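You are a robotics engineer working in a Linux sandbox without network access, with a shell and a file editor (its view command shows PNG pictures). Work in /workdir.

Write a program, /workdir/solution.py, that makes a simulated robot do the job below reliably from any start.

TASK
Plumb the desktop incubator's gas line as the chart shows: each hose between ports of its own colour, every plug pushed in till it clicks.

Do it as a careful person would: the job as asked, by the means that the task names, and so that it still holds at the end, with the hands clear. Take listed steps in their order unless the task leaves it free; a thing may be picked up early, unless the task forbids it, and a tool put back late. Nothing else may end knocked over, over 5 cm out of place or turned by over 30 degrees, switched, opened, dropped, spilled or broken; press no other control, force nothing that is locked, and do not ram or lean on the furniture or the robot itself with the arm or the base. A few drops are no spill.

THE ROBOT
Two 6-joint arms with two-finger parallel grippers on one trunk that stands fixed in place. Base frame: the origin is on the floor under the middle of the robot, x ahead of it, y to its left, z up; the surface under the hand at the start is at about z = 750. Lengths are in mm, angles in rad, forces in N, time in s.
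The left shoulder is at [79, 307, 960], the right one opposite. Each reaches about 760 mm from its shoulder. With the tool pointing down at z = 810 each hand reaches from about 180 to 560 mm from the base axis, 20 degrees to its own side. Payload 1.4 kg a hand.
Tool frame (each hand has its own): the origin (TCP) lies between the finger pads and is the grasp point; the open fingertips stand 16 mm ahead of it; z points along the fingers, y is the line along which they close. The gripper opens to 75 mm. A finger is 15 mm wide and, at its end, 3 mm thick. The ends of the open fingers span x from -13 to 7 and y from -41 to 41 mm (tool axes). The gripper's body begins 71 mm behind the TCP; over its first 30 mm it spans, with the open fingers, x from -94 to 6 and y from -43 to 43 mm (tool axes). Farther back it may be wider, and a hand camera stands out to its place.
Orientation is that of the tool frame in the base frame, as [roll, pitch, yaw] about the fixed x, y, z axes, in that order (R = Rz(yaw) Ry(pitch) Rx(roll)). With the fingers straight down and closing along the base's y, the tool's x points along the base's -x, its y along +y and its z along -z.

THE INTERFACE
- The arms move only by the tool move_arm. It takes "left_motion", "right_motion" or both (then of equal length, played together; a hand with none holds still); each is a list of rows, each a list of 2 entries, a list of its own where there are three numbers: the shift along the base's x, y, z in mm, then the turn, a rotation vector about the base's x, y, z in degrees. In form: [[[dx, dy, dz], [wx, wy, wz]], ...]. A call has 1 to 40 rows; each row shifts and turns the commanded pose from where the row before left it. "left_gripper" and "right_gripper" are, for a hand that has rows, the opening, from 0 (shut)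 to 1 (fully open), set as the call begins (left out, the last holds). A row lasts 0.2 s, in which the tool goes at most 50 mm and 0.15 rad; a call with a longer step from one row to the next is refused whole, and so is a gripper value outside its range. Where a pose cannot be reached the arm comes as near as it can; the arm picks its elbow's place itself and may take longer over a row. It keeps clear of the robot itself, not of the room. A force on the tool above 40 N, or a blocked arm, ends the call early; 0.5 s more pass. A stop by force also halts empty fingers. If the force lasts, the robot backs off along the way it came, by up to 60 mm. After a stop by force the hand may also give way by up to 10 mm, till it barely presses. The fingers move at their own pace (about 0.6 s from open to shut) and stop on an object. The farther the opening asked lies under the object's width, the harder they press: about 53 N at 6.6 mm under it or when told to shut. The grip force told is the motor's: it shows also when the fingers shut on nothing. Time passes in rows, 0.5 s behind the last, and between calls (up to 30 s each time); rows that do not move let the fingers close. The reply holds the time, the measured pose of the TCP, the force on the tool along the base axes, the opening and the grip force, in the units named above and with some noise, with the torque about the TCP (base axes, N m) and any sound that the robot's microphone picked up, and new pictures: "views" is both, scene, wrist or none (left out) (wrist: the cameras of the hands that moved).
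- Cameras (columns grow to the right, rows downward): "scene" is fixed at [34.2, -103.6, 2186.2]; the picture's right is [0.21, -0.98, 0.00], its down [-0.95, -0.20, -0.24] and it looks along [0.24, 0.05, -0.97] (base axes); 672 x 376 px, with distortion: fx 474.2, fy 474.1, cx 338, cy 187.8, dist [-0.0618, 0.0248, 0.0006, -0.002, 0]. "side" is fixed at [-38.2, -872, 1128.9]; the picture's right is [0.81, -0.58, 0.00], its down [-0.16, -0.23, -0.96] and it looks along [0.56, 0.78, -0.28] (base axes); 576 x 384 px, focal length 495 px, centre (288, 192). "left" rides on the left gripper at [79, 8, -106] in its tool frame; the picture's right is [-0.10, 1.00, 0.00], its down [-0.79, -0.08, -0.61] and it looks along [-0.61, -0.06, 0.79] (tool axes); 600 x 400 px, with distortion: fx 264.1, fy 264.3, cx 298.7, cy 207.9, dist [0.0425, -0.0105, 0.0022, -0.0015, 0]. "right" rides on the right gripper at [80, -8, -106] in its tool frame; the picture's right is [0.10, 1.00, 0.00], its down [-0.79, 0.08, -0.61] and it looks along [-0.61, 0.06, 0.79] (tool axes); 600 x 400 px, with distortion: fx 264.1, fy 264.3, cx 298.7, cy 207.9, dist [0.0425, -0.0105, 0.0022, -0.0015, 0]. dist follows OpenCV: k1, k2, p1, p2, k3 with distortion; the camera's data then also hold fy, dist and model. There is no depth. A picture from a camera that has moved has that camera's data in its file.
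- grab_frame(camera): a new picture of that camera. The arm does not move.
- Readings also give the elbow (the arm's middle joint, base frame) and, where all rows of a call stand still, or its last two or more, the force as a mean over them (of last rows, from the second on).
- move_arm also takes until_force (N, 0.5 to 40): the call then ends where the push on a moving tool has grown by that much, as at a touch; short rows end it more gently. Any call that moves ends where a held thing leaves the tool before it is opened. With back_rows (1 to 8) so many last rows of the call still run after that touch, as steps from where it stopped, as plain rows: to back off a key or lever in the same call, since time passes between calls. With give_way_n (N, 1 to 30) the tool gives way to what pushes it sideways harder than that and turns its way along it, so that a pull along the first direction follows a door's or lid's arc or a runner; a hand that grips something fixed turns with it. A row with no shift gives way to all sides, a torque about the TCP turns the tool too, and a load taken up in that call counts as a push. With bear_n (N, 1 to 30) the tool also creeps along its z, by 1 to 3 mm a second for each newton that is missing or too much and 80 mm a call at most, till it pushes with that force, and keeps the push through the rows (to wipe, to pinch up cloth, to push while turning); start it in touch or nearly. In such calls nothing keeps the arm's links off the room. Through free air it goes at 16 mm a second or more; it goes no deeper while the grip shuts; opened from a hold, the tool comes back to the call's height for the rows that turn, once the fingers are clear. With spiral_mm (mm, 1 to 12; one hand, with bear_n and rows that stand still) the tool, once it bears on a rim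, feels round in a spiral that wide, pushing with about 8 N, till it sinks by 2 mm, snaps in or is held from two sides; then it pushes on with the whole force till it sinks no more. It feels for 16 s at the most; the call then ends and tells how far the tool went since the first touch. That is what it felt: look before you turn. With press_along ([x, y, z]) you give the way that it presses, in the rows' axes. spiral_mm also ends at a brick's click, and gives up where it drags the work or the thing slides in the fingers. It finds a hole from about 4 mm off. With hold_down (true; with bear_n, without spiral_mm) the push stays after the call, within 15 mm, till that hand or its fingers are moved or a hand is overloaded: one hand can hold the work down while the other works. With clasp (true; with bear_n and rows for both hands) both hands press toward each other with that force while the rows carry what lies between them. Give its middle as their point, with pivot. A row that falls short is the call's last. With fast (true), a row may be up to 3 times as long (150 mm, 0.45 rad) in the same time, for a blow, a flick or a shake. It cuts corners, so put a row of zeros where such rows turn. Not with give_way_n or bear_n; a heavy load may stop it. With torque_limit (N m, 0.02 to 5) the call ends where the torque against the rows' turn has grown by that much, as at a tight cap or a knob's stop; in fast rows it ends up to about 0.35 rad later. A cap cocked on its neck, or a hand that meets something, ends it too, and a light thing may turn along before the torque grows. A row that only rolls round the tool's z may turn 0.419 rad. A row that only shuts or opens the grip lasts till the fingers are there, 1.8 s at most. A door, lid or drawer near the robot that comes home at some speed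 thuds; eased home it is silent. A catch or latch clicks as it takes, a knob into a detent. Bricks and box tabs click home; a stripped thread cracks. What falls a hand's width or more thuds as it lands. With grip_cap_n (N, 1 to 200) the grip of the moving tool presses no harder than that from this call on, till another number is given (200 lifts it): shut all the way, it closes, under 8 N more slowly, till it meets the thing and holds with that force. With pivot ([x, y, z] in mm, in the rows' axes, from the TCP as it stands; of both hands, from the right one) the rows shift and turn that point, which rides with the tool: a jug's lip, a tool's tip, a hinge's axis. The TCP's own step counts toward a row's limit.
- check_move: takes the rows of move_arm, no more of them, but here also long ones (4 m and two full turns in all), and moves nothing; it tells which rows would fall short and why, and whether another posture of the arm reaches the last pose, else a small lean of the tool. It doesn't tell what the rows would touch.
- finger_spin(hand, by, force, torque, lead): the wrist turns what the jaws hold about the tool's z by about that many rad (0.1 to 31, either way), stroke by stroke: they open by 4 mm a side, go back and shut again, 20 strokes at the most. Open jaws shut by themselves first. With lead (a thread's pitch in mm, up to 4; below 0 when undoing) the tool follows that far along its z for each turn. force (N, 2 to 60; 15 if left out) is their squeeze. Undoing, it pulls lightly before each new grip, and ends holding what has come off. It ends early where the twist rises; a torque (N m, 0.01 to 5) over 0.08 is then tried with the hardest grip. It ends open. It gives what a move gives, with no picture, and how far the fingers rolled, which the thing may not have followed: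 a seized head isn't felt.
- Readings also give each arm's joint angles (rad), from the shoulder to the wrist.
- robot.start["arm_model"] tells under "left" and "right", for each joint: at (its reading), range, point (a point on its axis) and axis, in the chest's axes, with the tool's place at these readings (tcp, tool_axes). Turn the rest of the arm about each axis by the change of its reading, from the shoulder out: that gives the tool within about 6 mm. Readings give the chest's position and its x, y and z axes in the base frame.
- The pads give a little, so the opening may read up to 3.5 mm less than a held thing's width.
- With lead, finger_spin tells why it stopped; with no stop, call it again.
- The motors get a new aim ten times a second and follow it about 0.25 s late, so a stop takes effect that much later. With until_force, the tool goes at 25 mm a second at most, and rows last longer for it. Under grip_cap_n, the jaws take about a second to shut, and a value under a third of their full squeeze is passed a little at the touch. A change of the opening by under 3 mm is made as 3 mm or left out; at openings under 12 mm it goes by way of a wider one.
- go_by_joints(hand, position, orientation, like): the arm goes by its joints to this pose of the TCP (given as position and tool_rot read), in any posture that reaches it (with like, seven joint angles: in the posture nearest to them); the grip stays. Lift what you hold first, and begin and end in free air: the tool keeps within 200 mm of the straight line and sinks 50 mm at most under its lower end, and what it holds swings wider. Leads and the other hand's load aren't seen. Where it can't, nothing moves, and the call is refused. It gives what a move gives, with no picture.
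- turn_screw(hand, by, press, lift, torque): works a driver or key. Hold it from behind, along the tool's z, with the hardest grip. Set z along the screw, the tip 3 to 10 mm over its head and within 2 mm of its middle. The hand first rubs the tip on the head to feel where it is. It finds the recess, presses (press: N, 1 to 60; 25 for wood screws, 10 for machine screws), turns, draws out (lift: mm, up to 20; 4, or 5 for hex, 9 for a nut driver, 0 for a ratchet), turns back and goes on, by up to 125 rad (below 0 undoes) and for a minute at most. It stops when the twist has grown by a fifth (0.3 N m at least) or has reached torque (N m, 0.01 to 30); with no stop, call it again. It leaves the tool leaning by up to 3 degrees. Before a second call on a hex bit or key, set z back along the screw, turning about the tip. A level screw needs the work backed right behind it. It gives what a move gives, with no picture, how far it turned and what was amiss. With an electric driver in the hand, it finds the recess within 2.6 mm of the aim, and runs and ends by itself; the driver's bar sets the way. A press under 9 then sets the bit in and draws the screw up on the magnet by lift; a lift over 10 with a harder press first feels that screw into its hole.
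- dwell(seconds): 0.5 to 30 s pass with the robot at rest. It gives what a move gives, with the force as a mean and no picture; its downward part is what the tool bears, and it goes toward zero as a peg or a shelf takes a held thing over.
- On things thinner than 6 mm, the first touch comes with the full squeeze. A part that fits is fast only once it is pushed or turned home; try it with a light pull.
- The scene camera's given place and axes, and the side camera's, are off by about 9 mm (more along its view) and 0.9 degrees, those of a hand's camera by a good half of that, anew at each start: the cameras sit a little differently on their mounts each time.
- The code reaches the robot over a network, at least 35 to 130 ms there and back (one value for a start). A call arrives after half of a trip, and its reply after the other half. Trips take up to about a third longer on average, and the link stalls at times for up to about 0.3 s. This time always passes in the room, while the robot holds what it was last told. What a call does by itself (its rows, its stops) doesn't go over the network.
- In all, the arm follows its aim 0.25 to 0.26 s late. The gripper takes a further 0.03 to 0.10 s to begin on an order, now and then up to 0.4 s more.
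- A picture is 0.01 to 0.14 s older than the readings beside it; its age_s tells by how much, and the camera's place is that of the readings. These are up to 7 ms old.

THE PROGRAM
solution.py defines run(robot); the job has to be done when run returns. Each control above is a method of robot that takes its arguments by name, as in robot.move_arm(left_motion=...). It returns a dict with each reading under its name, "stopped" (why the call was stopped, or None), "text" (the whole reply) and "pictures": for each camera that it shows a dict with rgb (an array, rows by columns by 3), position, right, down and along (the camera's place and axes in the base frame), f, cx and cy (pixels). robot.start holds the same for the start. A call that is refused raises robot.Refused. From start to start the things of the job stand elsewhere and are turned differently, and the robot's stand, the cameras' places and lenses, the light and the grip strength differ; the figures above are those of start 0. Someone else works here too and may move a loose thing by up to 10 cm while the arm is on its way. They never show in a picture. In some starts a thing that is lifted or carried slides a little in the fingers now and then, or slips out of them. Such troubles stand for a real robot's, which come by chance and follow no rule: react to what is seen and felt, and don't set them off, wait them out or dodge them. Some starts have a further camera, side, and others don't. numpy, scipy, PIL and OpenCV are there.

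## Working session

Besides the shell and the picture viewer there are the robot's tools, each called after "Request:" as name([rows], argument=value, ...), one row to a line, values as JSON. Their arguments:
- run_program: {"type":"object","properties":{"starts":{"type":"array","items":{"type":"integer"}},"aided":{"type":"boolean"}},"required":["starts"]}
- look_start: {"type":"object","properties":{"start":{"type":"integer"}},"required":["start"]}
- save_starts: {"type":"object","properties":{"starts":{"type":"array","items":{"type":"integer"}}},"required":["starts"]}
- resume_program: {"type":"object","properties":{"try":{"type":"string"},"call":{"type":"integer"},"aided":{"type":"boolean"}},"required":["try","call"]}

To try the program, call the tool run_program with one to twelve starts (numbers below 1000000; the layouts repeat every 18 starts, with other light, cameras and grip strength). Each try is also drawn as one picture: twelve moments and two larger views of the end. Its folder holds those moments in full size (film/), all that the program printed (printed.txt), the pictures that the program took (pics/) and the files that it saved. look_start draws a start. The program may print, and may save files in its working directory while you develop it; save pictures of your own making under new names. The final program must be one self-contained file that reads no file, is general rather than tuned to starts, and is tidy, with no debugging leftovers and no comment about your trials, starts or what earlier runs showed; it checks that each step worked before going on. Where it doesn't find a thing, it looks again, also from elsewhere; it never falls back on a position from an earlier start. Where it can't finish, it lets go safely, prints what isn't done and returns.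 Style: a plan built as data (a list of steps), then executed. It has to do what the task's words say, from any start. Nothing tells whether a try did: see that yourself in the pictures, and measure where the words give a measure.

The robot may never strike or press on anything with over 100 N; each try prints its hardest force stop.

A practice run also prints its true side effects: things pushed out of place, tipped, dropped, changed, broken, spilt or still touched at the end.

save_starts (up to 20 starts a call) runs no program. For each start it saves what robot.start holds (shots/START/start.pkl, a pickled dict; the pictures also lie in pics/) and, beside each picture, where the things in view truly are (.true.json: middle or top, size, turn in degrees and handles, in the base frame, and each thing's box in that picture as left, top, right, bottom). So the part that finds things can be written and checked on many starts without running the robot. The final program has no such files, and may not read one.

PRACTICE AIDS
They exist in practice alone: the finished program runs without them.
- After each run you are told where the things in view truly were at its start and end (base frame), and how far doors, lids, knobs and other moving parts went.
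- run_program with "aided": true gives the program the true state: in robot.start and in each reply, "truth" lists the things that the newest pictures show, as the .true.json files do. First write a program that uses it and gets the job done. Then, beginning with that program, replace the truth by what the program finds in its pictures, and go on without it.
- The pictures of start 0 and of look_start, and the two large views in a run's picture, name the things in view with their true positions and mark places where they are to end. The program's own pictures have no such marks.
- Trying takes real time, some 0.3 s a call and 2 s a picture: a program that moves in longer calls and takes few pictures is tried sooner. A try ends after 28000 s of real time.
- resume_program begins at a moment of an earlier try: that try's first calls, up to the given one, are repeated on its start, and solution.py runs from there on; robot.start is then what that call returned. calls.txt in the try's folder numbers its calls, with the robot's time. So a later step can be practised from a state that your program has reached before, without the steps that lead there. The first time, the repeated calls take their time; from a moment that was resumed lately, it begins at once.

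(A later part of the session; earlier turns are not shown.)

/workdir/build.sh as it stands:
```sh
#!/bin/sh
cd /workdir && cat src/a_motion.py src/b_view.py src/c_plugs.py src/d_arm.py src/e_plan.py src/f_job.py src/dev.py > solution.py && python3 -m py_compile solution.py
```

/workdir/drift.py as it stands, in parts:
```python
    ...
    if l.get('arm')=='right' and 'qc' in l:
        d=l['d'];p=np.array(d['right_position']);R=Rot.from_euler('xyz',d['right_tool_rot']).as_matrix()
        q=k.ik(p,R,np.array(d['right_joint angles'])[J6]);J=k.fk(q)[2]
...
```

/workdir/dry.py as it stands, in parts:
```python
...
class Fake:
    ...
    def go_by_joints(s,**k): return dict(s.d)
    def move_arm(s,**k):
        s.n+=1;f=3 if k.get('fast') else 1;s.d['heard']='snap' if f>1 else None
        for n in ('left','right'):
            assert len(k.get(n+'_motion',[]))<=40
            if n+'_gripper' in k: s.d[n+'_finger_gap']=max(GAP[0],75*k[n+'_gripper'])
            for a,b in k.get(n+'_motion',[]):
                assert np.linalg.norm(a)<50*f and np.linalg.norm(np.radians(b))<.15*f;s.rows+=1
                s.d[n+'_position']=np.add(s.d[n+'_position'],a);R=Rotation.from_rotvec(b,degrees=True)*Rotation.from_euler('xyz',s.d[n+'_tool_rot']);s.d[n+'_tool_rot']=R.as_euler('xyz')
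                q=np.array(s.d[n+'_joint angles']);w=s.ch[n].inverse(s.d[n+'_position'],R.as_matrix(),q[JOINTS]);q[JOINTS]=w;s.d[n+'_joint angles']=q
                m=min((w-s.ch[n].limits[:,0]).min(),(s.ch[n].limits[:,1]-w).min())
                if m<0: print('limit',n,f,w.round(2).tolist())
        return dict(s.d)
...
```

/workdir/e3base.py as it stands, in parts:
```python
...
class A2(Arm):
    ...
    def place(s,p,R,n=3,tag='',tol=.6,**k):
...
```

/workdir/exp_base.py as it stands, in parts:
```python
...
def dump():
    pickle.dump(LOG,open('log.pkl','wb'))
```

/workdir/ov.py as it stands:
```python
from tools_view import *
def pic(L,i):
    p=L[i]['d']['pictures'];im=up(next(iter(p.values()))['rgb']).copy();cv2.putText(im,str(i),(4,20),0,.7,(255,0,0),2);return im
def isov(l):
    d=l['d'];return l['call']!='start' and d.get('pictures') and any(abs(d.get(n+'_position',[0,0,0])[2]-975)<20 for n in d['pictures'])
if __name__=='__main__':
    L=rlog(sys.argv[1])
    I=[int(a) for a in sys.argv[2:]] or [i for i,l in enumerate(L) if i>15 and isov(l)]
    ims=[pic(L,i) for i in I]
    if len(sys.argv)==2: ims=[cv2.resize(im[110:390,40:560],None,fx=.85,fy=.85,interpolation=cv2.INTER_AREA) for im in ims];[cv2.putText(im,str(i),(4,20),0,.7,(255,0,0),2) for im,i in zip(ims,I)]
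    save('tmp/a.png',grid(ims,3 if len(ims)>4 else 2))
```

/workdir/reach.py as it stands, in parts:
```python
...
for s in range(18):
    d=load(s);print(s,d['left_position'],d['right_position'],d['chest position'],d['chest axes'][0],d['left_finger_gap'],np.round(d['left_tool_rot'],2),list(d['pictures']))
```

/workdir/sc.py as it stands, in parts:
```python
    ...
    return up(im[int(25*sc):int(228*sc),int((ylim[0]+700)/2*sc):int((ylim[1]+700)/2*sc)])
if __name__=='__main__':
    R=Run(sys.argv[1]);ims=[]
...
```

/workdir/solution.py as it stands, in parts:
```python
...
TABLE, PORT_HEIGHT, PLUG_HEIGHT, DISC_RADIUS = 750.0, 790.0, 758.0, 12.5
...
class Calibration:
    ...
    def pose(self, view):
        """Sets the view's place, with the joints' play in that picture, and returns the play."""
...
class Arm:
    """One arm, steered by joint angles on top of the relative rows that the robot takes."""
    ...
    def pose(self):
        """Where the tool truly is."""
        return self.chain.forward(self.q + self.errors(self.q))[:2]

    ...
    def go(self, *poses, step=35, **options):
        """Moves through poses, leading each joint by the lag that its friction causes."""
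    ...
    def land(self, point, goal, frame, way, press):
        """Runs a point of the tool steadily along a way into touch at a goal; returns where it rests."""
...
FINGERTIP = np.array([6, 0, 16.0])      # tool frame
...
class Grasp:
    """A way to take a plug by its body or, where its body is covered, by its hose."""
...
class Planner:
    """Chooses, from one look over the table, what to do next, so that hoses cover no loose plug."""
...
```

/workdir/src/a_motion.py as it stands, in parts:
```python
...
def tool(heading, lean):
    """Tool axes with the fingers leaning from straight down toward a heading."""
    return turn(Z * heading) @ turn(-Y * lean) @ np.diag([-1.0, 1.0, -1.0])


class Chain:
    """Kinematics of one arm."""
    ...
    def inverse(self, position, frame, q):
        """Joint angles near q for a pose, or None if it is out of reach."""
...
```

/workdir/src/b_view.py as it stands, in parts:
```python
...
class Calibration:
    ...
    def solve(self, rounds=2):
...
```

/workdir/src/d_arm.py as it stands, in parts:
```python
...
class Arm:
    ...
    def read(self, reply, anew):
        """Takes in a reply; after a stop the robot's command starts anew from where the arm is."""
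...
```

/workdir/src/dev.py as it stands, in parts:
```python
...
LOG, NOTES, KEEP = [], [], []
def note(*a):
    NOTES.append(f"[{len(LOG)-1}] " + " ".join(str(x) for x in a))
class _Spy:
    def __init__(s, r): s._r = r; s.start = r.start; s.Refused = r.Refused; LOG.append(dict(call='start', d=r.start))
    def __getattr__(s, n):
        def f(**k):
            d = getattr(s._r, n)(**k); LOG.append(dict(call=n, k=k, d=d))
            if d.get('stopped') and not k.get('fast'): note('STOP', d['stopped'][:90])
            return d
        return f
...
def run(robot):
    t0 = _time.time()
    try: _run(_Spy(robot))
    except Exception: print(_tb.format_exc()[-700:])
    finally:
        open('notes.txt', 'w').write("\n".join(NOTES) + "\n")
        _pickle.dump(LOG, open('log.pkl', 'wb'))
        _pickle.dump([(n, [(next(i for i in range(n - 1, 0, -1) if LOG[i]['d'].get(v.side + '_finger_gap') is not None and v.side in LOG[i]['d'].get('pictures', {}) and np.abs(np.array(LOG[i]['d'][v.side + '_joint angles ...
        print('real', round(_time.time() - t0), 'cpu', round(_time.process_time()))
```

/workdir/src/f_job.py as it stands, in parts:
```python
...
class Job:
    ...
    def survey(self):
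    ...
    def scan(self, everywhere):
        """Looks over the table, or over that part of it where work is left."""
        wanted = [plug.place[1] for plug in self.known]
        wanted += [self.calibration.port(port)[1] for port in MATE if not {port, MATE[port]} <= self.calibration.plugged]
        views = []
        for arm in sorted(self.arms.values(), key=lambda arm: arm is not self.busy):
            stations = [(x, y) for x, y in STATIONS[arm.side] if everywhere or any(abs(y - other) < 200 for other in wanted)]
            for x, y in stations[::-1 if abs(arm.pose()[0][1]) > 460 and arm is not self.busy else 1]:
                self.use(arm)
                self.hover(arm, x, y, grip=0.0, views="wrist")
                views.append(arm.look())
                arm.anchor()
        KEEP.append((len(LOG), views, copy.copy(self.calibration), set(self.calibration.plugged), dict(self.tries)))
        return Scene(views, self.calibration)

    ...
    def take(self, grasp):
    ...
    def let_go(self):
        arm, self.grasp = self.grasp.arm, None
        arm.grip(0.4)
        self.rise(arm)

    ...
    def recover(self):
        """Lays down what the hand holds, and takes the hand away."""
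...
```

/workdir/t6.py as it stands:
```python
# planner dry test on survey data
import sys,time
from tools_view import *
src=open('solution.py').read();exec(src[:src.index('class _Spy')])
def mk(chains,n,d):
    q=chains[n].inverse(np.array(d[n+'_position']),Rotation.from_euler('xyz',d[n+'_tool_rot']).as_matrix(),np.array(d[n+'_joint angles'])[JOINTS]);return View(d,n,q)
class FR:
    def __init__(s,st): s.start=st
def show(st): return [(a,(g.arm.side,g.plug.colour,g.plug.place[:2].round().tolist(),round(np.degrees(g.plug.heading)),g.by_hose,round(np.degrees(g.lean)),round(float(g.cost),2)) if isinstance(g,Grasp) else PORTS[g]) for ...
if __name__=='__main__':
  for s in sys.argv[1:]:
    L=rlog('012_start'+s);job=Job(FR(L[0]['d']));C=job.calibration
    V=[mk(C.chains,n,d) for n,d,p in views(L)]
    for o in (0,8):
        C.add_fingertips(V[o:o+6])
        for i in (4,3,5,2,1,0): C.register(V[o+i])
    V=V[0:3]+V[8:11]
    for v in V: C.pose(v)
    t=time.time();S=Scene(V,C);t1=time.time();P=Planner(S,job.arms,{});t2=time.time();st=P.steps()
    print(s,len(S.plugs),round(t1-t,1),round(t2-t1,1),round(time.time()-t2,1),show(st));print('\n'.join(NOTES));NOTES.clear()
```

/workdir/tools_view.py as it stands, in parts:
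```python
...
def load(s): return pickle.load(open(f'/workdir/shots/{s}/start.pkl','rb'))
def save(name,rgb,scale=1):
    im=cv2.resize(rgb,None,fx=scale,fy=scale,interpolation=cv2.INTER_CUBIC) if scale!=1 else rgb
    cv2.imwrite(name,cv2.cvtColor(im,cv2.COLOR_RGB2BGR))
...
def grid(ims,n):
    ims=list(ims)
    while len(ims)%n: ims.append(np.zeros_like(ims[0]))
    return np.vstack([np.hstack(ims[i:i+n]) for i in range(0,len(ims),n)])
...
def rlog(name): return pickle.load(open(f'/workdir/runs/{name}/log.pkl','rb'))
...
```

```bash
cd /workdir; which gcc cc g++ clang; awk -F'[][]' '$2>=224 && $2<=280' runs/015_start5/notes.txt | cut -c1-130 | head -48; python3 - <<'E'
from tools_view import *
L=rlog('015_start5')
print([(i,list(l['d']['pictures'])[0][0],round(l['d'].get(list(l['d']['pictures'])[0]+'_finger_gap',-1),1)) for i,l in enumerate(L) if l['d'].get('pictures') and 215<i<365])
E
```

```text
[226]    pair blue 3 3 [51.5, 124.8, 192.7]
[226]    options [('incubator A', 0.1, 0.3), ('splitter IN', 1.0, 0.6), ('splitter B', 1.5, 0.0), ('gas check IN', 3.1, None)]
[226] TAKE blue right [ 440.1 -268.4] -30  lean 32 gap 31.0 cost 0.33 t 667.1
[227]   pre [-0.2  6.2  0. ] -3 0.78
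[228]   down [-4.3  0.6 -0.7]
[229]   down [-0.8 -1.  -1.2]
[230]   gap 14.7
[230] SEAT incubator A
[231]   stand 4 14.7
[232]   land 0 0 [-9.9 36.2 -5.6]
[233]   land 0 0 [-12.3  32.4  -2.9]
[234]   land 0 0 [-14.3  29.1  -2.8]
[235]   land 0 0 [-9.7  6.3 -0.2]
[236]   push 28 None True [-2.2 20.5  6.5]
[237]   push 34 None True [-1.7 21.6  9.7]
[238]   land -3.5 0 [-9.6  1.  -1. ]
[239]   push 28 None True [-2.4 14.8  2.7]
[240]   push 34 None True [-1.9 16.1  7. ]
[241]   land 3.5 0 [-9.9  1.3 -3. ]
[242]   land 3.5 0 [-9.4  1.2 -2.1]
[243]   land 3.5 0 [-9.2  0.8 -0.9]
[244]   push 28 None True [-2.2 15.5  7.8]
[245]   push 34 None True [ 0.  15.3 12.4]
[246]   land 0 3.5 [-10.   -2.4   0.9]
[247]   land 0 3.5 [-9.4 -2.4  1.1]
[248]   land 0 3.5 [-7.6 -2.1  0.1]
[249]   land 0 3.5 [-8.4 -1.9  0. ]
[250]   push 28 None True [-2.5 14.4  5.8]
[251]   push 34 None True [-0.6 14.9  9.7]
[252]   land 0 -3.5 [-7.8  4.5 -0.4]
[253]   land 0 -3.5 [-9.3  3.9  1. ]
[254]   land 0 -3.5 [-10.6   3.2  -1.3]
[255]   land 0 -3.5 [-10.1   2.9  -0.8]
[256]   push 28 None False [-7.  11.9  3.4]
[257]   push 34 None True [-1.1 14.1  8.9]
[258]   land -7 0 [-9.  -0.2  2.1]
[259]   land -7 0 [-8.6  0.   2.9]
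[260]   land -7 0 [-9.3 -0.2  0.6]
[261]   push 28 None True [-2.4 13.7  0.6]
[262]   push 34 None True [-2.  15.2  4.8]
[263]   land 7 0 [-8.7  0.8 -2.8]
[264]   land 7 0 [-11.1  -0.2  -3. ]
[265]   land 7 0 [-11.8   0.2  -2.2]
[266]   land 7 0 [-11.6   0.5  -1.1]
[267]   push 28 None True [-2.3 16.3 14. ]
[268]   push 34 None True [-0.5 16.1 16.5]
[268] FAILED Failed('the plug did not click')
[272] STOP stopped in row 13 (right hand): the force on the tool passed its limit at 46 N (the readin
[(219, 'l', 0.0), (220, 'l', 0.0), (221, 'l', 0.0), (223, 'r', 0.0), (224, 'r', 0.0), (225, 'r', 0.0), (226, 'r', 0.0), (227, 'r', 31.0), (231, 'r', 14.7), (272, 'r', 3.5), (274, 'r', 3.5), (276, 'r', 3.5), (278, 'r', 3.5), (281, 'l', 0.0), (283, 'l', 0.0), (284, 'l', 0.0), (286, 'r', 20.5), (294, 'r', 0.0), (296, 'r', 0.0), (297, 'r', 0.0), (298, 'r', 0.0), (299, 'l', 0.0), (300, 'l', 0.0), (301, 'l', 0.0), (303, 'r', 31.0), (308, 'r', 14.6), (322, 'r', 0.0), (324, 'r', 0.0), (325, 'r', 0.0), (326, 'r', 0.0), (327, 'l', 0.0), (329, 'l', 0.0), (330, 'l', 0.0), (331, 'l', 25.9), (339, 'l', 14.7), (340, 'l', 14.7), (341, 'l', 14.7), (343, 'r', 0.0), (344, 'r', 0.0), (345, 'r', 0.0), (346, 'r', 20.0), (353, 'r', 0.0), (354, 'r', 0.0), (355, 'r', 0.0), (356, 'r', 0.0), (357, 'l', 14.6), (358, 'l', 14.6), (359, 'l', 14.6), (360, 'l', 14.6), (361, 'l', 30.6), (364, 'l', 14.2)]which: no gcc in (/usr/local/sbin:/usr/local/bin:/usr/sbin:/usr/bin:/sbin:/bin)
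which: no cc in (/usr/local/sbin:/usr/local/bin:/usr/sbin:/usr/bin:/sbin:/bin)
which: no g++ in (/usr/local/sbin:/usr/local/bin:/usr/sbin:/usr/bin:/sbin:/bin)
which: no clang in (/usr/local/sbin:/usr/local/bin:/usr/sbin:/usr/bin:/sbin:/bin)
```

```bash
cd /workdir; python3 ov.py 015_start5 227 231 272 331 339 357
```

```text
(no output)
```

View /workdir/tmp/a.png

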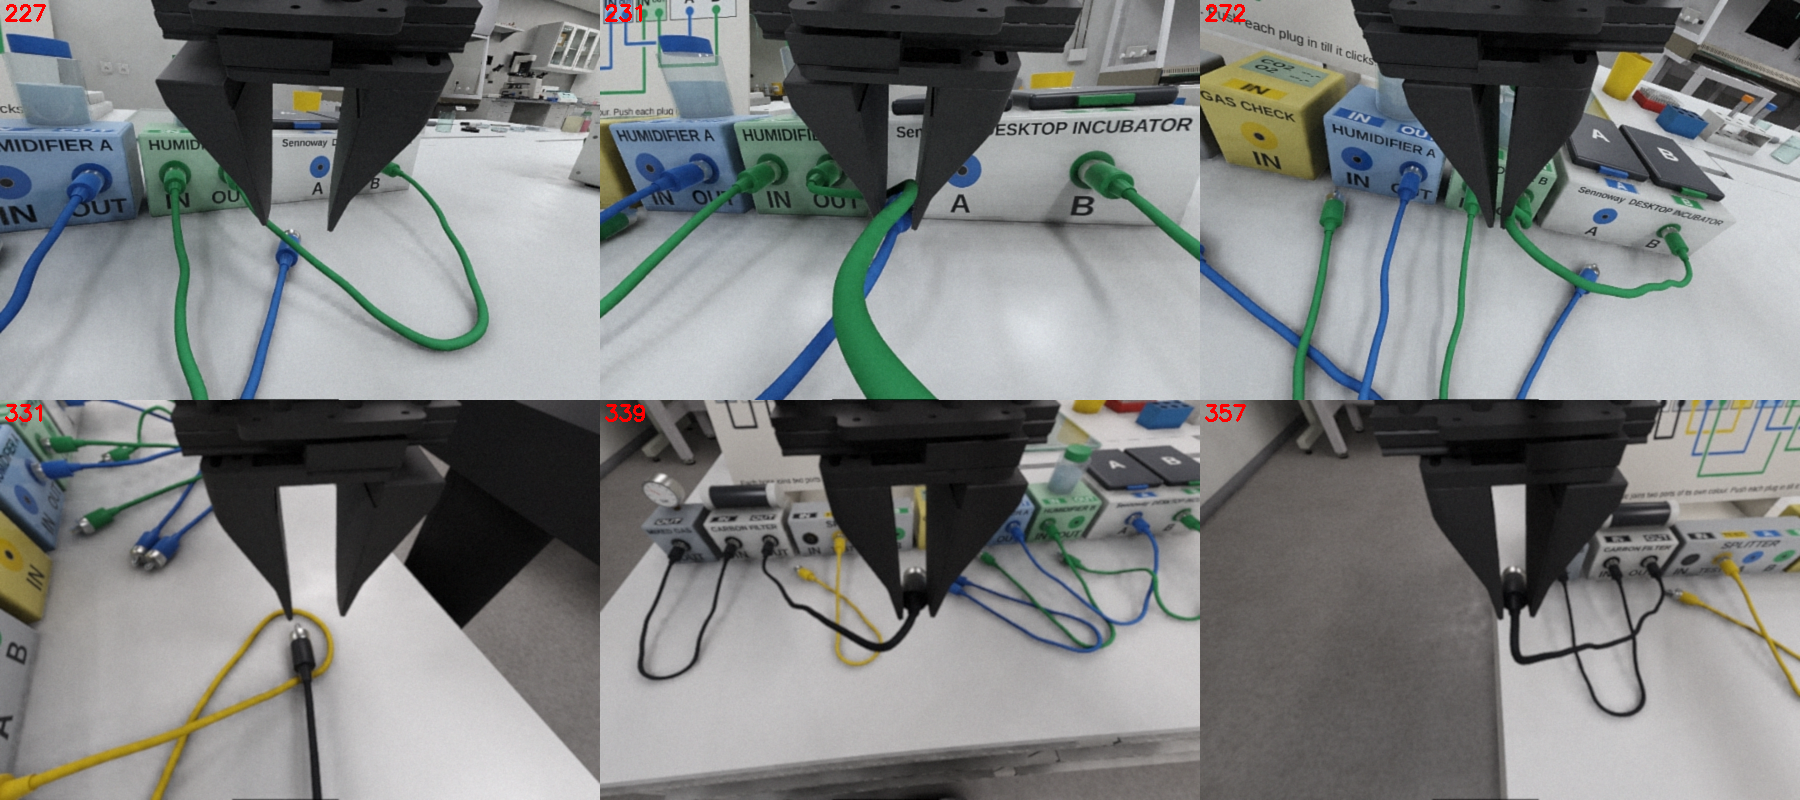

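```bash
cd /workdir; cat > r2.py <<'E'
exec(open('t6.py').read().split("if __name__")[0])
st=load(0);ch=Chain(st,'left');print(ch.limits.round(2).tolist())
def marg(p,R):
    q=ch.inverse(np.array(p,float),R,ch.rest.copy())
    if q is None: return '   . '
    m=np.minimum(q-ch.limits[:,0],ch.limits[:,1]-q);return '     ' if m.min()>.12 else f'{m.argmin()}:{m.min():3.1f}'.replace('0.','.').rjust(5)
for z in (766,900,1010):
  for h,l in ((90,0),(-90,0)):
    print('z',z,'h',h,'lean',l,'  y:',list(range(-80,521,100)))
    for x in (160,200,260,340,420,480):
        print(x,'|'.join(marg([x,y,z],tool(np.radians(h),np.radians(l))) for y in range(-80,521,100)))
E
python3 r2.py
```

```text
[[-2.58, 3.02], [-1.54, 2.06], [0.03, 3.05], [-1.54, 1.54], [0.03, 3.11], [-2.06, 2.06]]
z 766 h 90 lean 0   y: [-80, 20, 120, 220, 320, 420, 520]
160 5:-.8|5:-.7|5:-.4| 2:.1| 2:.1|     |     
200 5:-.7|5:-.5|5:-.3|     |     |     |     
260 5:-.5|5:-.4|5:-.1|     |     |     |     
340 5:-.4|5:-.2| 5:.0|     |     |     |     
420 5:-.3|5:-.1|     |     |     |     |     
480    . |5:-.0|     |     |     |     |     
z 766 h -90 lean 0   y: [-80, 20, 120, 220, 320, 420, 520]
160      |     |     |     | 2:.0|5:-.2|5:-.6
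200      |     |     |     |     |5:-.0|5:-.4
260      |     |     |     |     |     |5:-.2
340      |     |     |     |     |     |5:-.1
420    . |     |     |     |     |     | 5:.0
480    . |     |     |     |     |     | 5:.1
z 900 h 90 lean 0   y: [-80, 20, 120, 220, 320, 420, 520]
160 5:-.8|5:-.7|5:-.4|     |     |     |     
200 5:-.7|5:-.5|5:-.3|     |     |     |     
260 5:-.5|5:-.4|5:-.1|     |     |     |     
340 5:-.4|5:-.2| 5:.0|     |     |     |     
420 5:-.3|5:-.1|     |     |     |     |     
480    . |5:-.0|     |     |     |     | 3:.0
z 900 h -90 lean 0   y: [-80, 20, 120, 220, 320, 420, 520]
160      |     |     |     |     |5:-.2|5:-.6
200      |     |     |     |     |5:-.0|5:-.4
260      |     |     |     |     |     |5:-.2
340    . |     |     |     |     |     |5:-.1
420    . | 3:.1|     |     |     |     | 5:.0
480    . |   . |     |     |     |     | 5:.1
z 1010 h 90 lean 0   y: [-80, 20, 120, 220, 320, 420, 520]
160 5:-.8|5:-.7|5:-.4|3:-.1|3:-.1| 3:.1| 3:.1
200 5:-.7|5:-.5|5:-.3|3:-.0|3:-.0| 3:.1| 3:.1
260 5:-.5|5:-.4|5:-.1| 3:.1| 3:.1| 3:.1| 3:.1
340 5:-.4|5:-.2| 5:.0| 3:.1| 3:.1| 3:.1|3:-.0
420    . |3:-.2|3:-.0| 3:.0| 3:.0|3:-.0|3:-.4
480    . |   . |3:-.3|3:-.1|3:-.1|   . |   . 
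z 1010 h -90 lean 0   y: [-80, 20, 120, 220, 320, 420, 520]
160 3:-.2| 3:.1| 3:.1| 3:.0|3:-.1|5:-.2|5:-.6
200 3:-.4| 3:.0| 3:.1| 3:.0|3:-.0|5:-.0|5:-.4
260    . |3:-.0| 3:.1| 3:.1| 3:.1| 3:.1|5:-.2
340    . |3:-.2| 3:.0| 3:.1| 3:.1| 3:.1|5:-.1
420    . |   . |3:-.1|3:-.0| 3:.0| 3:.0|3:-.1
480    . |   . |   . |3:-.2|3:-.1|3:-.2|   . 
```

```bash
cd /workdir; python3 - <<'E'
import re
s=open('src/dev.py').read()
a=s.index("        _pickle.dump([(n, [(next(");b=s.index("        print('real'")
s=s[:a]+"        _pickle.dump([(n, [(v.index, v.side, v.place, v.axes) for v in vs], st, pl, tr) for n, vs, st, pl, tr in KEEP], open('keep.pkl', 'wb'))\n"+s[b:]
s=s.replace("class _Spy:","_view = Arm.view\ndef _indexed(self):\n    v = _view(self); v.index = len(LOG) - 1; return v\nArm.view = _indexed\nclass _Spy:")
open('src/dev.py','w').write(s)
s=open('src/f_job.py').read()
s=s.replace("copy.copy(self.calibration), set","self.calibration.state.copy(), set")
open('src/f_job.py','w').write(s)
E
cat > e12.py <<'E'

def plugs_truth(d, colour):
    t = d.get('truth') or []
    t = t if isinstance(t, list) else t.get('things', [])
    return [(p['centre'], p.get('yaw'), p.get('tilt')) for p in t if p['name'] == colour + ' hose plug']

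def _run(robot):
    job = Job(robot); job.survey(); C = job.calibration
    P = Planner(job.scan(True), job.arms, {})
    pairs = sorted({tuple(sorted((p, P.partner[p]), key=lambda q: -q.place[1])) for p in P.loose if p.score > 0 and P.partner[p].score > 0}, key=lambda pr: -pr[0].place[1])
    for n, (a, b) in enumerate(pairs):
        if n not in (1, 3, 5): continue
        way = P.ways[a, b]; k = len(way) // 2
        h = np.arctan2(*(way[k + 2] - way[k - 2])[::-1])
        arm = job.arms['left' if way[k][1] > 0 else 'right']
        if (np.sin(h) * arm.sign > 0) != (abs(way[k][1]) > 330): h = (h + 2 * np.pi) % (2 * np.pi) - np.pi
        g = Grasp(arm, a, np.r_[way[k], TABLE], h, 0.0, 20.0, True)
        note('HOSE', a.colour, a.place, b.place, way[k], np.degrees(h))
        try: job.take(g)
        except Failed as e:
            note('FAILED', e); job.recover(); continue
        p, f = arm.pose(); goal = tool(np.sign(h) * np.pi / 2, 0)
        y = (a.place[1] + b.place[1]) / 2; x = C.state[0] - 75 - 185
        for z, fr in ((830, f), (890, f), (940, goal), (980, goal)):
            d = arm.go((np.r_[max(p[0], 260), p[1], z], fr), step=20, views='both'); note('lift', arm.pose()[0], arm.gap, [t for t in plugs_truth(d, a.colour) if abs(t[0][1] - y) < 150])
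        for dx, z in ((70, 980), (70, 940), (60, 890), (40, 830), (15, 785)):
            d = arm.go((np.r_[x + dx, y, z], goal), step=20, views='both'); note('lower', arm.pose()[0], arm.gap, [t for t in plugs_truth(d, a.colour) if abs(t[0][1] - y) < 150])
        arm.land(FINGERTIP, np.r_[x, y, TABLE], goal, np.array([-10, 0, -12.0]), -1.0 * Z)
        job.let_go()
        d = arm.go((np.r_[300, y, 900], tool(0, 0)), views='both'); note('laid', x, y, [t for t in plugs_truth(d, a.colour) if abs(t[0][1] - y) < 150])
E
./build.sh; cat e12.py >> solution.py; python3 -m py_compile solution.py && echo ok
```

```text
ok
```

Request:
run_program(starts=[0,7], aided=true)

```text
start 0: the program ran to its end; ended at 143 s after 60 calls; force stops 0; side effects: none; picture: runs/016_start0/film.png
truly, at the start (base frame, mm): black gas hose middle [296.0, 367.0, 753.0]; black hose plug middle [410.0, 384.0, 758.0], turned -97.0 degrees; black hose plug middle [404.0, 325.0, 758.0], turned -97.0 degrees; black gas hose middle [252.0, 131.0, 753.0]; black hose plug middle [361.0, 94.0, 758.0], turned -124.0 degrees; black hose plug middle [328.0, 44.0, 758.0], turned -124.0 degrees; yellow gas hose middle [349.0, 232.0, 753.0]; yellow hose plug middle [465.0, 207.0, 758.0], turned -117.0 degrees; yellow hose plug middle [438.0, 153.0, 758.0], turned -117.0 degrees; blue gas hose middle [349.0, -29.0, 753.0]; blue hose plug middle [467.0, -14.0, 758.0], turned -97.0 degrees; blue hose plug middle [460.0, -74.0, 758.0], turned -97.0 degrees; green gas hose middle [255.0, -294.0, 753.0]; green hose plug middle [360.0, -246.0, 758.0], turned -80.0 degrees; green hose plug middle [370.0, -305.0, 758.0], turned -80.0 degrees; blue gas hose middle [330.0, -429.0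, 753.0]
truly, at the end (base frame, mm): black gas hose middle [296.0, 366.0, 753.0]; black hose plug middle [410.0, 384.0, 758.0], turned -97.0 degrees; black hose plug middle [403.0, 326.0, 758.0], turned -93.0 degrees; black gas hose middle [257.0, 129.0, 753.0]; black hose plug middle [371.0, 114.0, 758.0], turned -108.0 degrees; black hose plug middle [359.0, 89.0, 758.0], turned -100.0 degrees; yellow gas hose middle [240.0, 212.0, 763.0]; yellow hose plug middle [334.0, 345.0, 758.0], turned -55.0 degrees; yellow hose plug middle [340.0, 109.0, 758.0], turned -97.0 degrees; blue gas hose middle [242.0, -9.0, 773.0]; blue hose plug middle [320.0, 77.0, 761.0], turned -160.0 degrees; blue hose plug middle [299.0, 54.0, 758.0], turned 120.0 degrees; green gas hose middle [255.0, -294.0, 753.0]; green hose plug middle [360.0, -246.0, 758.0], turned -80.0 degrees; green hose plug middle [370.0, -305.0, 758.0], turned -80.0 degrees; blue gas hose middle [330.0, -429.0, 753.0]
real 254 cpu 16

start 7: the program ran to its end; ended at 106 s after 44 calls; force stops 0; side effects: gashose yellow1 b on the floor; picture: runs/016_start7/film.png
truly, at the start (base frame, mm): black gas hose middle [364.0, 514.0, 753.0]; black hose plug middle [480.0, 517.0, 758.0], turned -104.0 degrees; black hose plug middle [465.0, 459.0, 758.0], turned -104.0 degrees; black gas hose middle [355.0, 227.0, 753.0]; black hose plug middle [466.0, 261.0, 758.0], turned -88.0 degrees; black hose plug middle [468.0, 201.0, 758.0], turned -88.0 degrees; yellow gas hose middle [315.0, 383.0, 753.0]; yellow hose plug middle [432.0, 363.0, 758.0], turned -115.0 degrees; yellow hose plug middle [407.0, 308.0, 758.0], turned -115.0 degrees; blue gas hose middle [299.0, 29.0, 753.0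]; blue hose plug middle [374.0, 123.0, 758.0], turned -55.0 degrees; blue hose plug middle [406.0, 77.0, 758.0], turned -50.0 degrees; green gas hose middle [368.0, 23.0, 755.0]; green hose plug middle [482.0, 3.0, 758.0], turned -117.0 degrees; green hose plug middle [457.0, -53.0, 758.0], turned -116.0 degrees; blue gas hose middle [412.0, -414.0, 753.0]
truly, at the end (base frame, mm): black gas hose middle [364.0, 514.0, 753.0]; black hose plug middle [480.0, 517.0, 758.0], turned -104.0 degrees; black hose plug middle [465.0, 459.0, 758.0], turned -104.0 degrees; black gas hose middle [355.0, 226.0, 753.0]; black hose plug middle [466.0, 261.0, 758.0], turned -88.0 degrees; black hose plug middle [468.0, 201.0, 758.0], turned -88.0 degrees; yellow gas hose middle [79.0, 210.0, 46.0]; yellow hose plug middle [164.0, 80.0, 55.0], turned 38.0 degrees; yellow hose plug middle [43.0, 320.0, 8.0], turned 57.0 degrees; blue gas hose middle [299.0, 29.0, 753.0]; blue hose plug middle [374.0, 123.0, 758.0], turned -55.0 degrees; blue hose plug middle [406.0, 77.0, 758.0], turned -50.0 degrees; green gas hose middle [368.0, 23.0, 755.0]; green hose plug middle [482.0, 3.0, 758.0], turned -117.0 degrees; green hose plug middle [457.0, -53.0, 758.0], turned -116.0 degrees; blue gas hose middle [412.0, -414.0, 753.0]
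real 176 cpu 15
```

```bash
cd /workdir; cut -c1-190 runs/016_start0/notes.txt | sed 's/\.0\b//g' | head -24; cut -c1-190 runs/016_start7/notes.txt | sed 's/\.0\b//g' | grep -v pair| head -22; python3 - <<'E'
from tools_view import *
ims=[]
for r in ('016_start0','016_start7'):
    L=rlog(r);I=[i for i,l in enumerate(L) if i>20 and 'scene' in l['d'].get('pictures',{})][:10];print(I,list(L[I[0]]['d']['pictures']))
    for i in I:
        p=L[i]['d']['pictures']
        im=(p['side']['rgb'][20:320,20:380] if 'side' in p else cv2.resize(p['scene']['rgb'][110:320,120:372],(360,300))).copy();cv2.putText(im,str(i),(4,20),0,.7,(255,0,0),2);ims.append(im)
save('tmp/a.png',grid(ims,5))
E
```

```text
[15] survey 14 [509.8   0.  357.1]
[23]    pair black 4 4 [8.4, 198, 198]
[23]    pair blue 4 4 [10, 198, 198]
[23]    pair green 4 4 [13.9, 71, 165.7]
[23] HOSE yellow [470.4 210.  758. ] [443.2 156.3 758. ] [284.7 271.5] -117.93629765047257
[23] TAKE yellow left [470.4 210. ] -26 hose lean 0 gap 20 cost 0 t 49.4
[25]   down [-0.8 -4.8  4.1]
[26]   down [1.4 0.6 0.4]
[27]   gap 3.4
[28] lift [283.6 264.2 829.7] 3.1 [([459, 206, 760], -116, 82), ([413, 151, 760], -113, 80)]
[29] lift [282.2 264.3 890.6] 3.1 [([435, 216, 764], -117, 62), ([383, 156, 765], -117, 57)]
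[30] lift [282.  264.2 936.2] 3.1 [([389, 244, 767], -104, 47), ([358, 169, 769], -102, 37)]
[31] lift [281.7 264.2 979.3] 3.1 [([327, 276, 772], -92, 20), ([259, 225, 778], -92, 10)]
[32] lower [318.3 183.2 977.3] 3.1 [([330, 264, 772], -95, 24), ([298, 157, 776], -90, 10)]
[33] lower [318.6 184.7 937.3] 3.1 [([325, 271, 765], -76, 55), ([295, 134, 770], -78, 33)]
[34] lower [308.5 185.6 886.4] 3.1 [([331, 284, 759], -61, 87), ([286, 131, 766], -73, 63)]
[35] lower [286.5 185.8 827.5] 3.1 [([354, 316, 760], -48, 97), ([280, 130, 758], -77, 92)]
[36] lower [261.4 187.1 781.9] 3.1 [([356, 319, 759], 79, 95), ([288, 67, 758], -95, 91)]
[40] laid 249.81989540632526 183.175 [([335, 329, 767], -41, 57), ([331, 48, 763], -113, 64)]
[40] HOSE blue [472.8 -14.  758. ] [465.6 -74.  758. ] [275.4 -21.2] 75.75976182267318
[40] TAKE blue right [472.8 -14. ] -8 hose lean 0 gap 20 cost 0 t 98.4
[43]   down [-1.5  0.5  1.5]
[44]   gap 3.6
[45] lift [274.  -19.3 827. ] 3.4 [([451, -8, 760], -102, 82), ([447, -74, 759], -96, 84)]
[14] survey 14 [545.8   0.  506.5]
[22] HOSE yellow [422.6 364.6 758. ] [398.  309.8 758. ] [235.8 415. ] 72.79420765341196
[22] TAKE yellow left [422.6 364.6] -24 hose lean 0 gap 20 cost 0 t 45.2
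[24]   down [-4.5  3.   0.1]
[25]   gap 3.2
[26] lift [259.7 416.5 829.7] 3.2 [([436, 364, 760], -124, 83), ([416, 304, 760], -116, 81)]
[27] lift [260.3 416.7 890. ] 3.2 [([417, 382, 764], -115, 61), ([392, 315, 764], -113, 58)]
[28] lift [259.7 415.2 939.8] 3.2 [([375, 427, 768], -97, 42), ([360, 332, 769], -100, 38)]
[29] lift [259.7 415.6 979.7] 3 [([285, 465, 774], -90, 9), ([252, 378, 774], -92, 7)]
[30] lower [353.8 337.3 977.4] 3 [([328, 395, 774], -91, 14), ([325, 314, 775], -91, 14)]
[31] lower [354.6 336.8 938.1] 3 [([318, 399, 772], -105, 25), ([327, 296, 771], -73, 30)]
[32] lower [342.1 334.8 887.7] 3 [([308, 393, 765], -99, 54), ([317, 297, 765], -68, 55)]
[33] lower [323.1 335.  828.2] 3 [([301, 392, 759], -85, 87), ([310, 296, 758], -72, 90)]
[34] lower [298.1 334.5 783.3] 3 [([290, 429, 758], -82, 90), ([304, 295, 759], -72, 96)]
[38] laid 285.7957047932915 337.175 [([43, 320, 8], 57, 90)]
[38] HOSE blue [365.8 120.8 758. ] [398.2  74.2 758. ] [230.4 -24.7] 122.66973778963484
[38] TAKE blue right [365.8 120.8] 36 hose lean 0 gap 20 cost 0 t 88.5
[41]   down [ 2.9  1.8 58.5]
[41] FAILED something is in the fingers' way
[41] HOSE green [ 501.2 -189.5  758. ] [ 504.4 -249.2  758. ] [ 310.  -228.1] 94.42019756360891
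[41] TAKE green right [ 501.2 -189.5] 4 hose lean 0 gap 20 cost 0 t 96.7
[43]   down [ 5.7  6.1 59.1]
[28, 29, 30, 31, 32, 33, 34, 35, 36, 40] ['scene', 'left']
[26, 27, 28, 29, 30, 31, 32, 33, 34, 38] ['scene', 'left']
```

View /workdir/tmp/a.png

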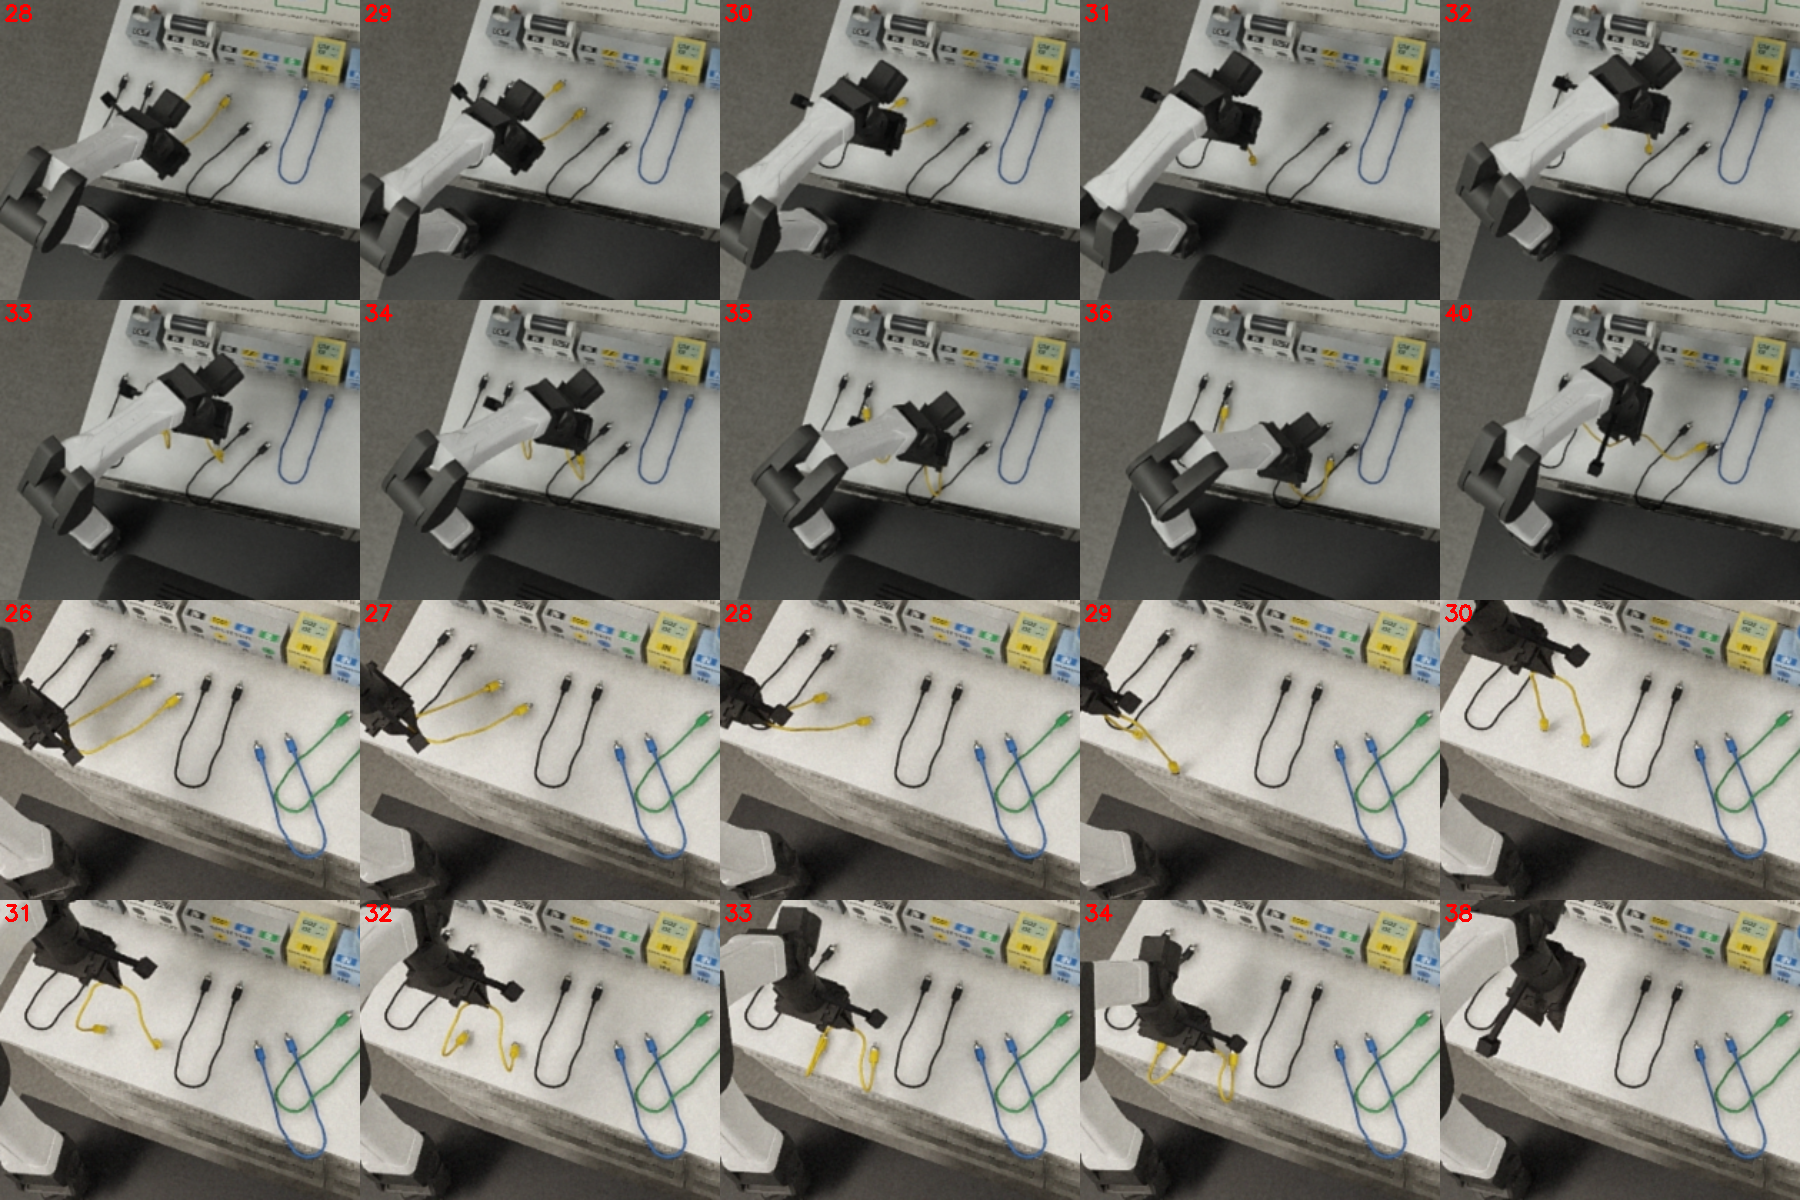

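```bash
cd /workdir; cat > tr1.py <<'E'
# transitions of first ends from aided logs
from tools_view import *
import re
def things(d):
    t=d.get('truth') or [];return t if isinstance(t,list) else t.get('things',[])
def scans(L):
    out=[];cur=None
    for i,l in enumerate(L):
        d=l['d'];P=d.get('pictures') or {}
        hi=[n for n in P if n in('left','right') and d.get(n+'_position',[0,0,0])[2]>935]
        if hi and i>0:
            if cur is None: cur=[i,{}];out.append(cur)
            for t in things(d):
                if 'plug' in t['name']:
                    c=np.array(t['centre']);k=next((k for k,v in cur[1].items() if v['name']==t['name'] and np.linalg.norm(np.array(v['centre'])-c)<5),len(cur[1]));cur[1][k]=t
        elif l['call']=='move_arm' and min(d['left_position'][2],d['right_position'][2])<820: cur=None
    return [(i,list(T.values())) for i,T in out]
def fmt(t): c=t['centre'];return f"{t['name'][:3]}({c[0]:.0f},{c[1]:.0f}{',z%d'%c[2] if c[2]>760 else ''} h{(t.get('yaw',0)+270)%360-180:.0f})"
if __name__=='__main__':
  for r in sys.argv[1:]:
    S=scans(rlog(r));print(r)
    for (i,A),(j,B) in zip(S,S[1:]):
        ch=lambda A,B:[a for a in A if not any(a['name']==b['name'] and np.linalg.norm(np.subtract(a['centre'],b['centre']))<8 for b in B)]
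        cols={t['name'] for t in ch(B,A) if t['centre'][2]>780}
        print(j,' '.join(map(fmt,ch(A,B))),'->',' '.join(map(fmt,ch(B,A))))
E
python3 tr1.py 015_start5 015_start3 | cut -c1-260
```

```text
015_start5
37 bla(397,409 h-18) bla(379,351 h-18) -> bla(535,405,z789 h1) bla(420,321 h-37)
55  -> 
73  -> 
91  -> 
109 gre(493,-78 h-4) gre(483,-109 h10) -> gre(506,-70 h13) gre(535,-179,z789 h0)
128  -> 
146 bla(440,173 h30) bla(470,121 h30) -> bla(457,61 h-6) bla(446,102 h38)
164 bla(420,321 h-37) yel(459,292 h-20) yel(438,236 h-21) -> bla(424,310 h-59) yel(535,163,z789 h0) yel(496,221 h60)
182 bla(424,310 h-59) -> bla(535,328,z789 h1)
200 bla(457,61 h-6) bla(446,102 h38) -> bla(353,89 h-25) bla(345,193 h35)
219 bla(353,89 h-25) bla(345,193 h35) -> bla(374,138 h-106) bla(536,272,z790 h0)
281  -> 
294 blu(412,34 h63) blu(465,5 h62) -> blu(456,-4 h49) blu(471,-16 h61)
322  -> 
339 bla(374,138 h-106) -> bla(305,75,z943 h-23) bla(397,221,z943 h-22) bla(290,349,z946 h-22) bla(380,496,z946 h-21)
353 blu(456,-4 h48) -> blu(433,16 h40)
369 bla(381,496,z946 h-19) blu(433,16 h40) blu(472,-15 h54) gre(507,-74 h17) bla(290,354,z946 h-19) bla(397,221,z944 h-20) bla(301,80,z946 h-19) -> bla(462,158 h-133) blu(534,117,z789 h0) blu(528,-14 h22) gre(527,-35 h-4)
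385 gre(527,-35 h-4) -> gre(521,-41 h-8)
401  -> 
416 yel(506,223 h50) -> yel(472,238 h72)
431 bla(462,165 h-130) yel(472,238 h72) -> bla(460,176 h-131) yel(505,237 h45)
452 bla(460,176 h-131) yel(505,237 h45) -> bla(451,103,z762 h-96) yel(535,1,z789 h-1)
465 bla(451,103,z762 h-96) -> bla(436,103,z816 h-118) bla(406,244,z838 h-41) bla(401,339,z839 h-56) bla(463,424,z829 h-37) bla(415,212,z871 h-64) bla(411,254,z844 h-55) bla(395,335,z840 h-61) bla(456,428,z823 h-56)
015_start3
35 bla(421,457 h-33) bla(388,407 h-33) -> bla(471,489 h35) bla(535,378,z791 h0)
55 blu(460,51 h15) -> blu(536,-23,z790 h0)
77 bla(497,225 h-26) bla(471,171 h-26) yel(412,311 h17) yel(429,254 h16) blu(450,110 h44) -> bla(539,-11,z765 h-102) bla(494,145,z761 h16) yel(413,261 h68) yel(536,50,z790 h0) blu(467,103 h54)
99 yel(413,261 h68) -> yel(535,213,z789 h0)
```

```bash
cd /workdir; cat > rod.py <<'E'
import numpy as np
from scipy.optimize import minimize
N=18;LEN=np.r_[[20.]*N,20,20]     # hose segments, then tail->middle, middle->tip
def rest(side,w=90.):
    s=np.arange(N+2)*20.-180; s[-1]=1e3     # joint places
    lo,hi=np.clip(s-10,-w/2,w/2),np.clip(s+10,-w/2,w/2);return side*np.pi*(hi-lo)/w
def nodes(base,th,L=LEN): return base+np.cumsum(L[:,None]*np.c_[np.cos(th),np.sin(th)],0)
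def sim(p0,p1,goal,par):
    k,wp,n_up,resta,shrink=par
    ax=lambda h:np.array([np.cos(h),np.sin(h)])
    side=np.sign((np.array(p0[:2])-p1[:2])@ax(p0[2]+np.pi/2))   # +1: held is left
    r=rest(side);th=p0[2]+np.pi+np.cumsum(r);base=np.array(p0[:2])-20*ax(p0[2]);P=nodes(base,th);r=r*resta
    way=np.array([[*p0,0],[*(p0[:2]-18*ax(p0[2])),p0[2],0.1],[*(p0[:2]-18*ax(p0[2])),p0[2],1],[goal[0]-55,goal[1],0,1],[goal[0]-35,goal[1],0,.45],[*goal,0,.45]])
    D=np.eye(N+2)-np.eye(N+2,k=-1);st=np.full(N+2,k);st[0]*=2;st[-2]*=2;st[-1]=1e3*k;K=D.T@(st[:,None]*D);idx=np.maximum.outer(*[np.arange(N+2)]*2)
    for a,b in zip(way,way[1:]):
        for t in np.linspace(0,1,int(np.abs((b-a)*[1,1,60,40]).max()/8)+2)[1:]:
            x,y,h,up=a+(b-a)*t;base=np.array([x,y])-20*ax(h);w=np.r_[np.ones(N),wp/2,wp/2];lift=n_up*np.sqrt(up)
            w*=np.clip(np.arange(N+2)+1-lift,0,1);L=LEN.copy();L[:8]*=1-shrink*up**1.5
            for _ in range(8):
                d=nodes(base,th,L)-P;W=w/np.maximum(np.linalg.norm(d,axis=1),.05 if _ else 3);n=L[:,None]*np.c_[-np.sin(th),np.cos(th)]
                H=K+(n@n.T)*np.cumsum(W[::-1])[::-1][idx]
                bend=D@th-r;bend[0]-=h+np.pi
                g=D.T@(st*bend)+(n*np.cumsum((W[:,None]*d)[::-1],0)[::-1]).sum(1)
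                th=th-np.linalg.solve(H,g)
            P=nodes(base,th,L)
    return np.r_[P[-2],(np.degrees(th[-1])+180)%360-180]
R=np.radians
T=[((397,409,-18),(379,351),(535,405),(420,321,-37)),((388,407,-33),(421,457),(535,378),(471,489,35)),((460,51,15),(445,109),(536,-23),(450,110,44)),
((429,254,16),(412,311),(536,50),(413,261,68)),((460,-74,-7),(467,-14),(490,-121),(464,-17,15)),((404,325,-7),(410,384),(490,280),(424,388,33)),
((441,-264,0),(441,-324),(535,-227),(467,-340,-31)),((459,292,-20),(438,236),(535,163),(496,221,60))]
def res(par): return np.array([sim(np.array([*a[:2],R(a[2])]),np.array(b,float),g,par)-o for a,b,g,o in T])
if __name__=='__main__':
    np.set_printoptions(precision=2,suppress=True)
    for resta in (1,.5,0):
        f=lambda z:np.sqrt((res([np.exp(z[0]),np.exp(z[1]),abs(z[2])*5,resta,abs(z[3])/10])**2).sum(1)).mean()
        best=min((minimize(f,[k0,1.5,1.2,1],method='Nelder-Mead',options=dict(maxfev=70,initial_simplex=np.array([k0,1.5,1.2,1])+np.r_[np.zeros((1,4)),.6*np.eye(4)])) for k0 in (6,7.5)),key=lambda o:o.fun);z=best.x
        par=[np.exp(z[0]),np.exp(z[1]),abs(z[2])*5,resta,abs(z[3])/10];print(np.array(par),best.fun,res(par).round().astype(int).tolist())
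E
time python3 rod.py
```

```text
[5109.82    6.71   13.48    1.      0.14] 9.374410189986452 [[3, -28, -18], [-1, -9, -2], [-3, -2, 2], [-3, 1, 5], [2, -1, -1], [-3, 3, 2], [-10, 3, -9], [0, 0, -1]]
[6875.48   33.52   17.18    0.5     0.62] 26.7498360208243 [[-30, -8, -9], [-20, -15, -22], [-2, 7, -14], [6, 34, 6], [9, 9, -15], [-4, 5, -20], [-17, 5, 13], [3, -26, 25]]
[ 7.81 52.35 13.61  0.    0.14] 50.610057123811146 [[-11, 25, 19], [-18, -47, -68], [4, -6, -29], [24, 20, -52], [3, 0, -22], [-2, -10, -40], [-11, 21, 31], [-48, 5, -80]]
real	0m38.986s
user	0m39.035s
sys	0m0.056s
```

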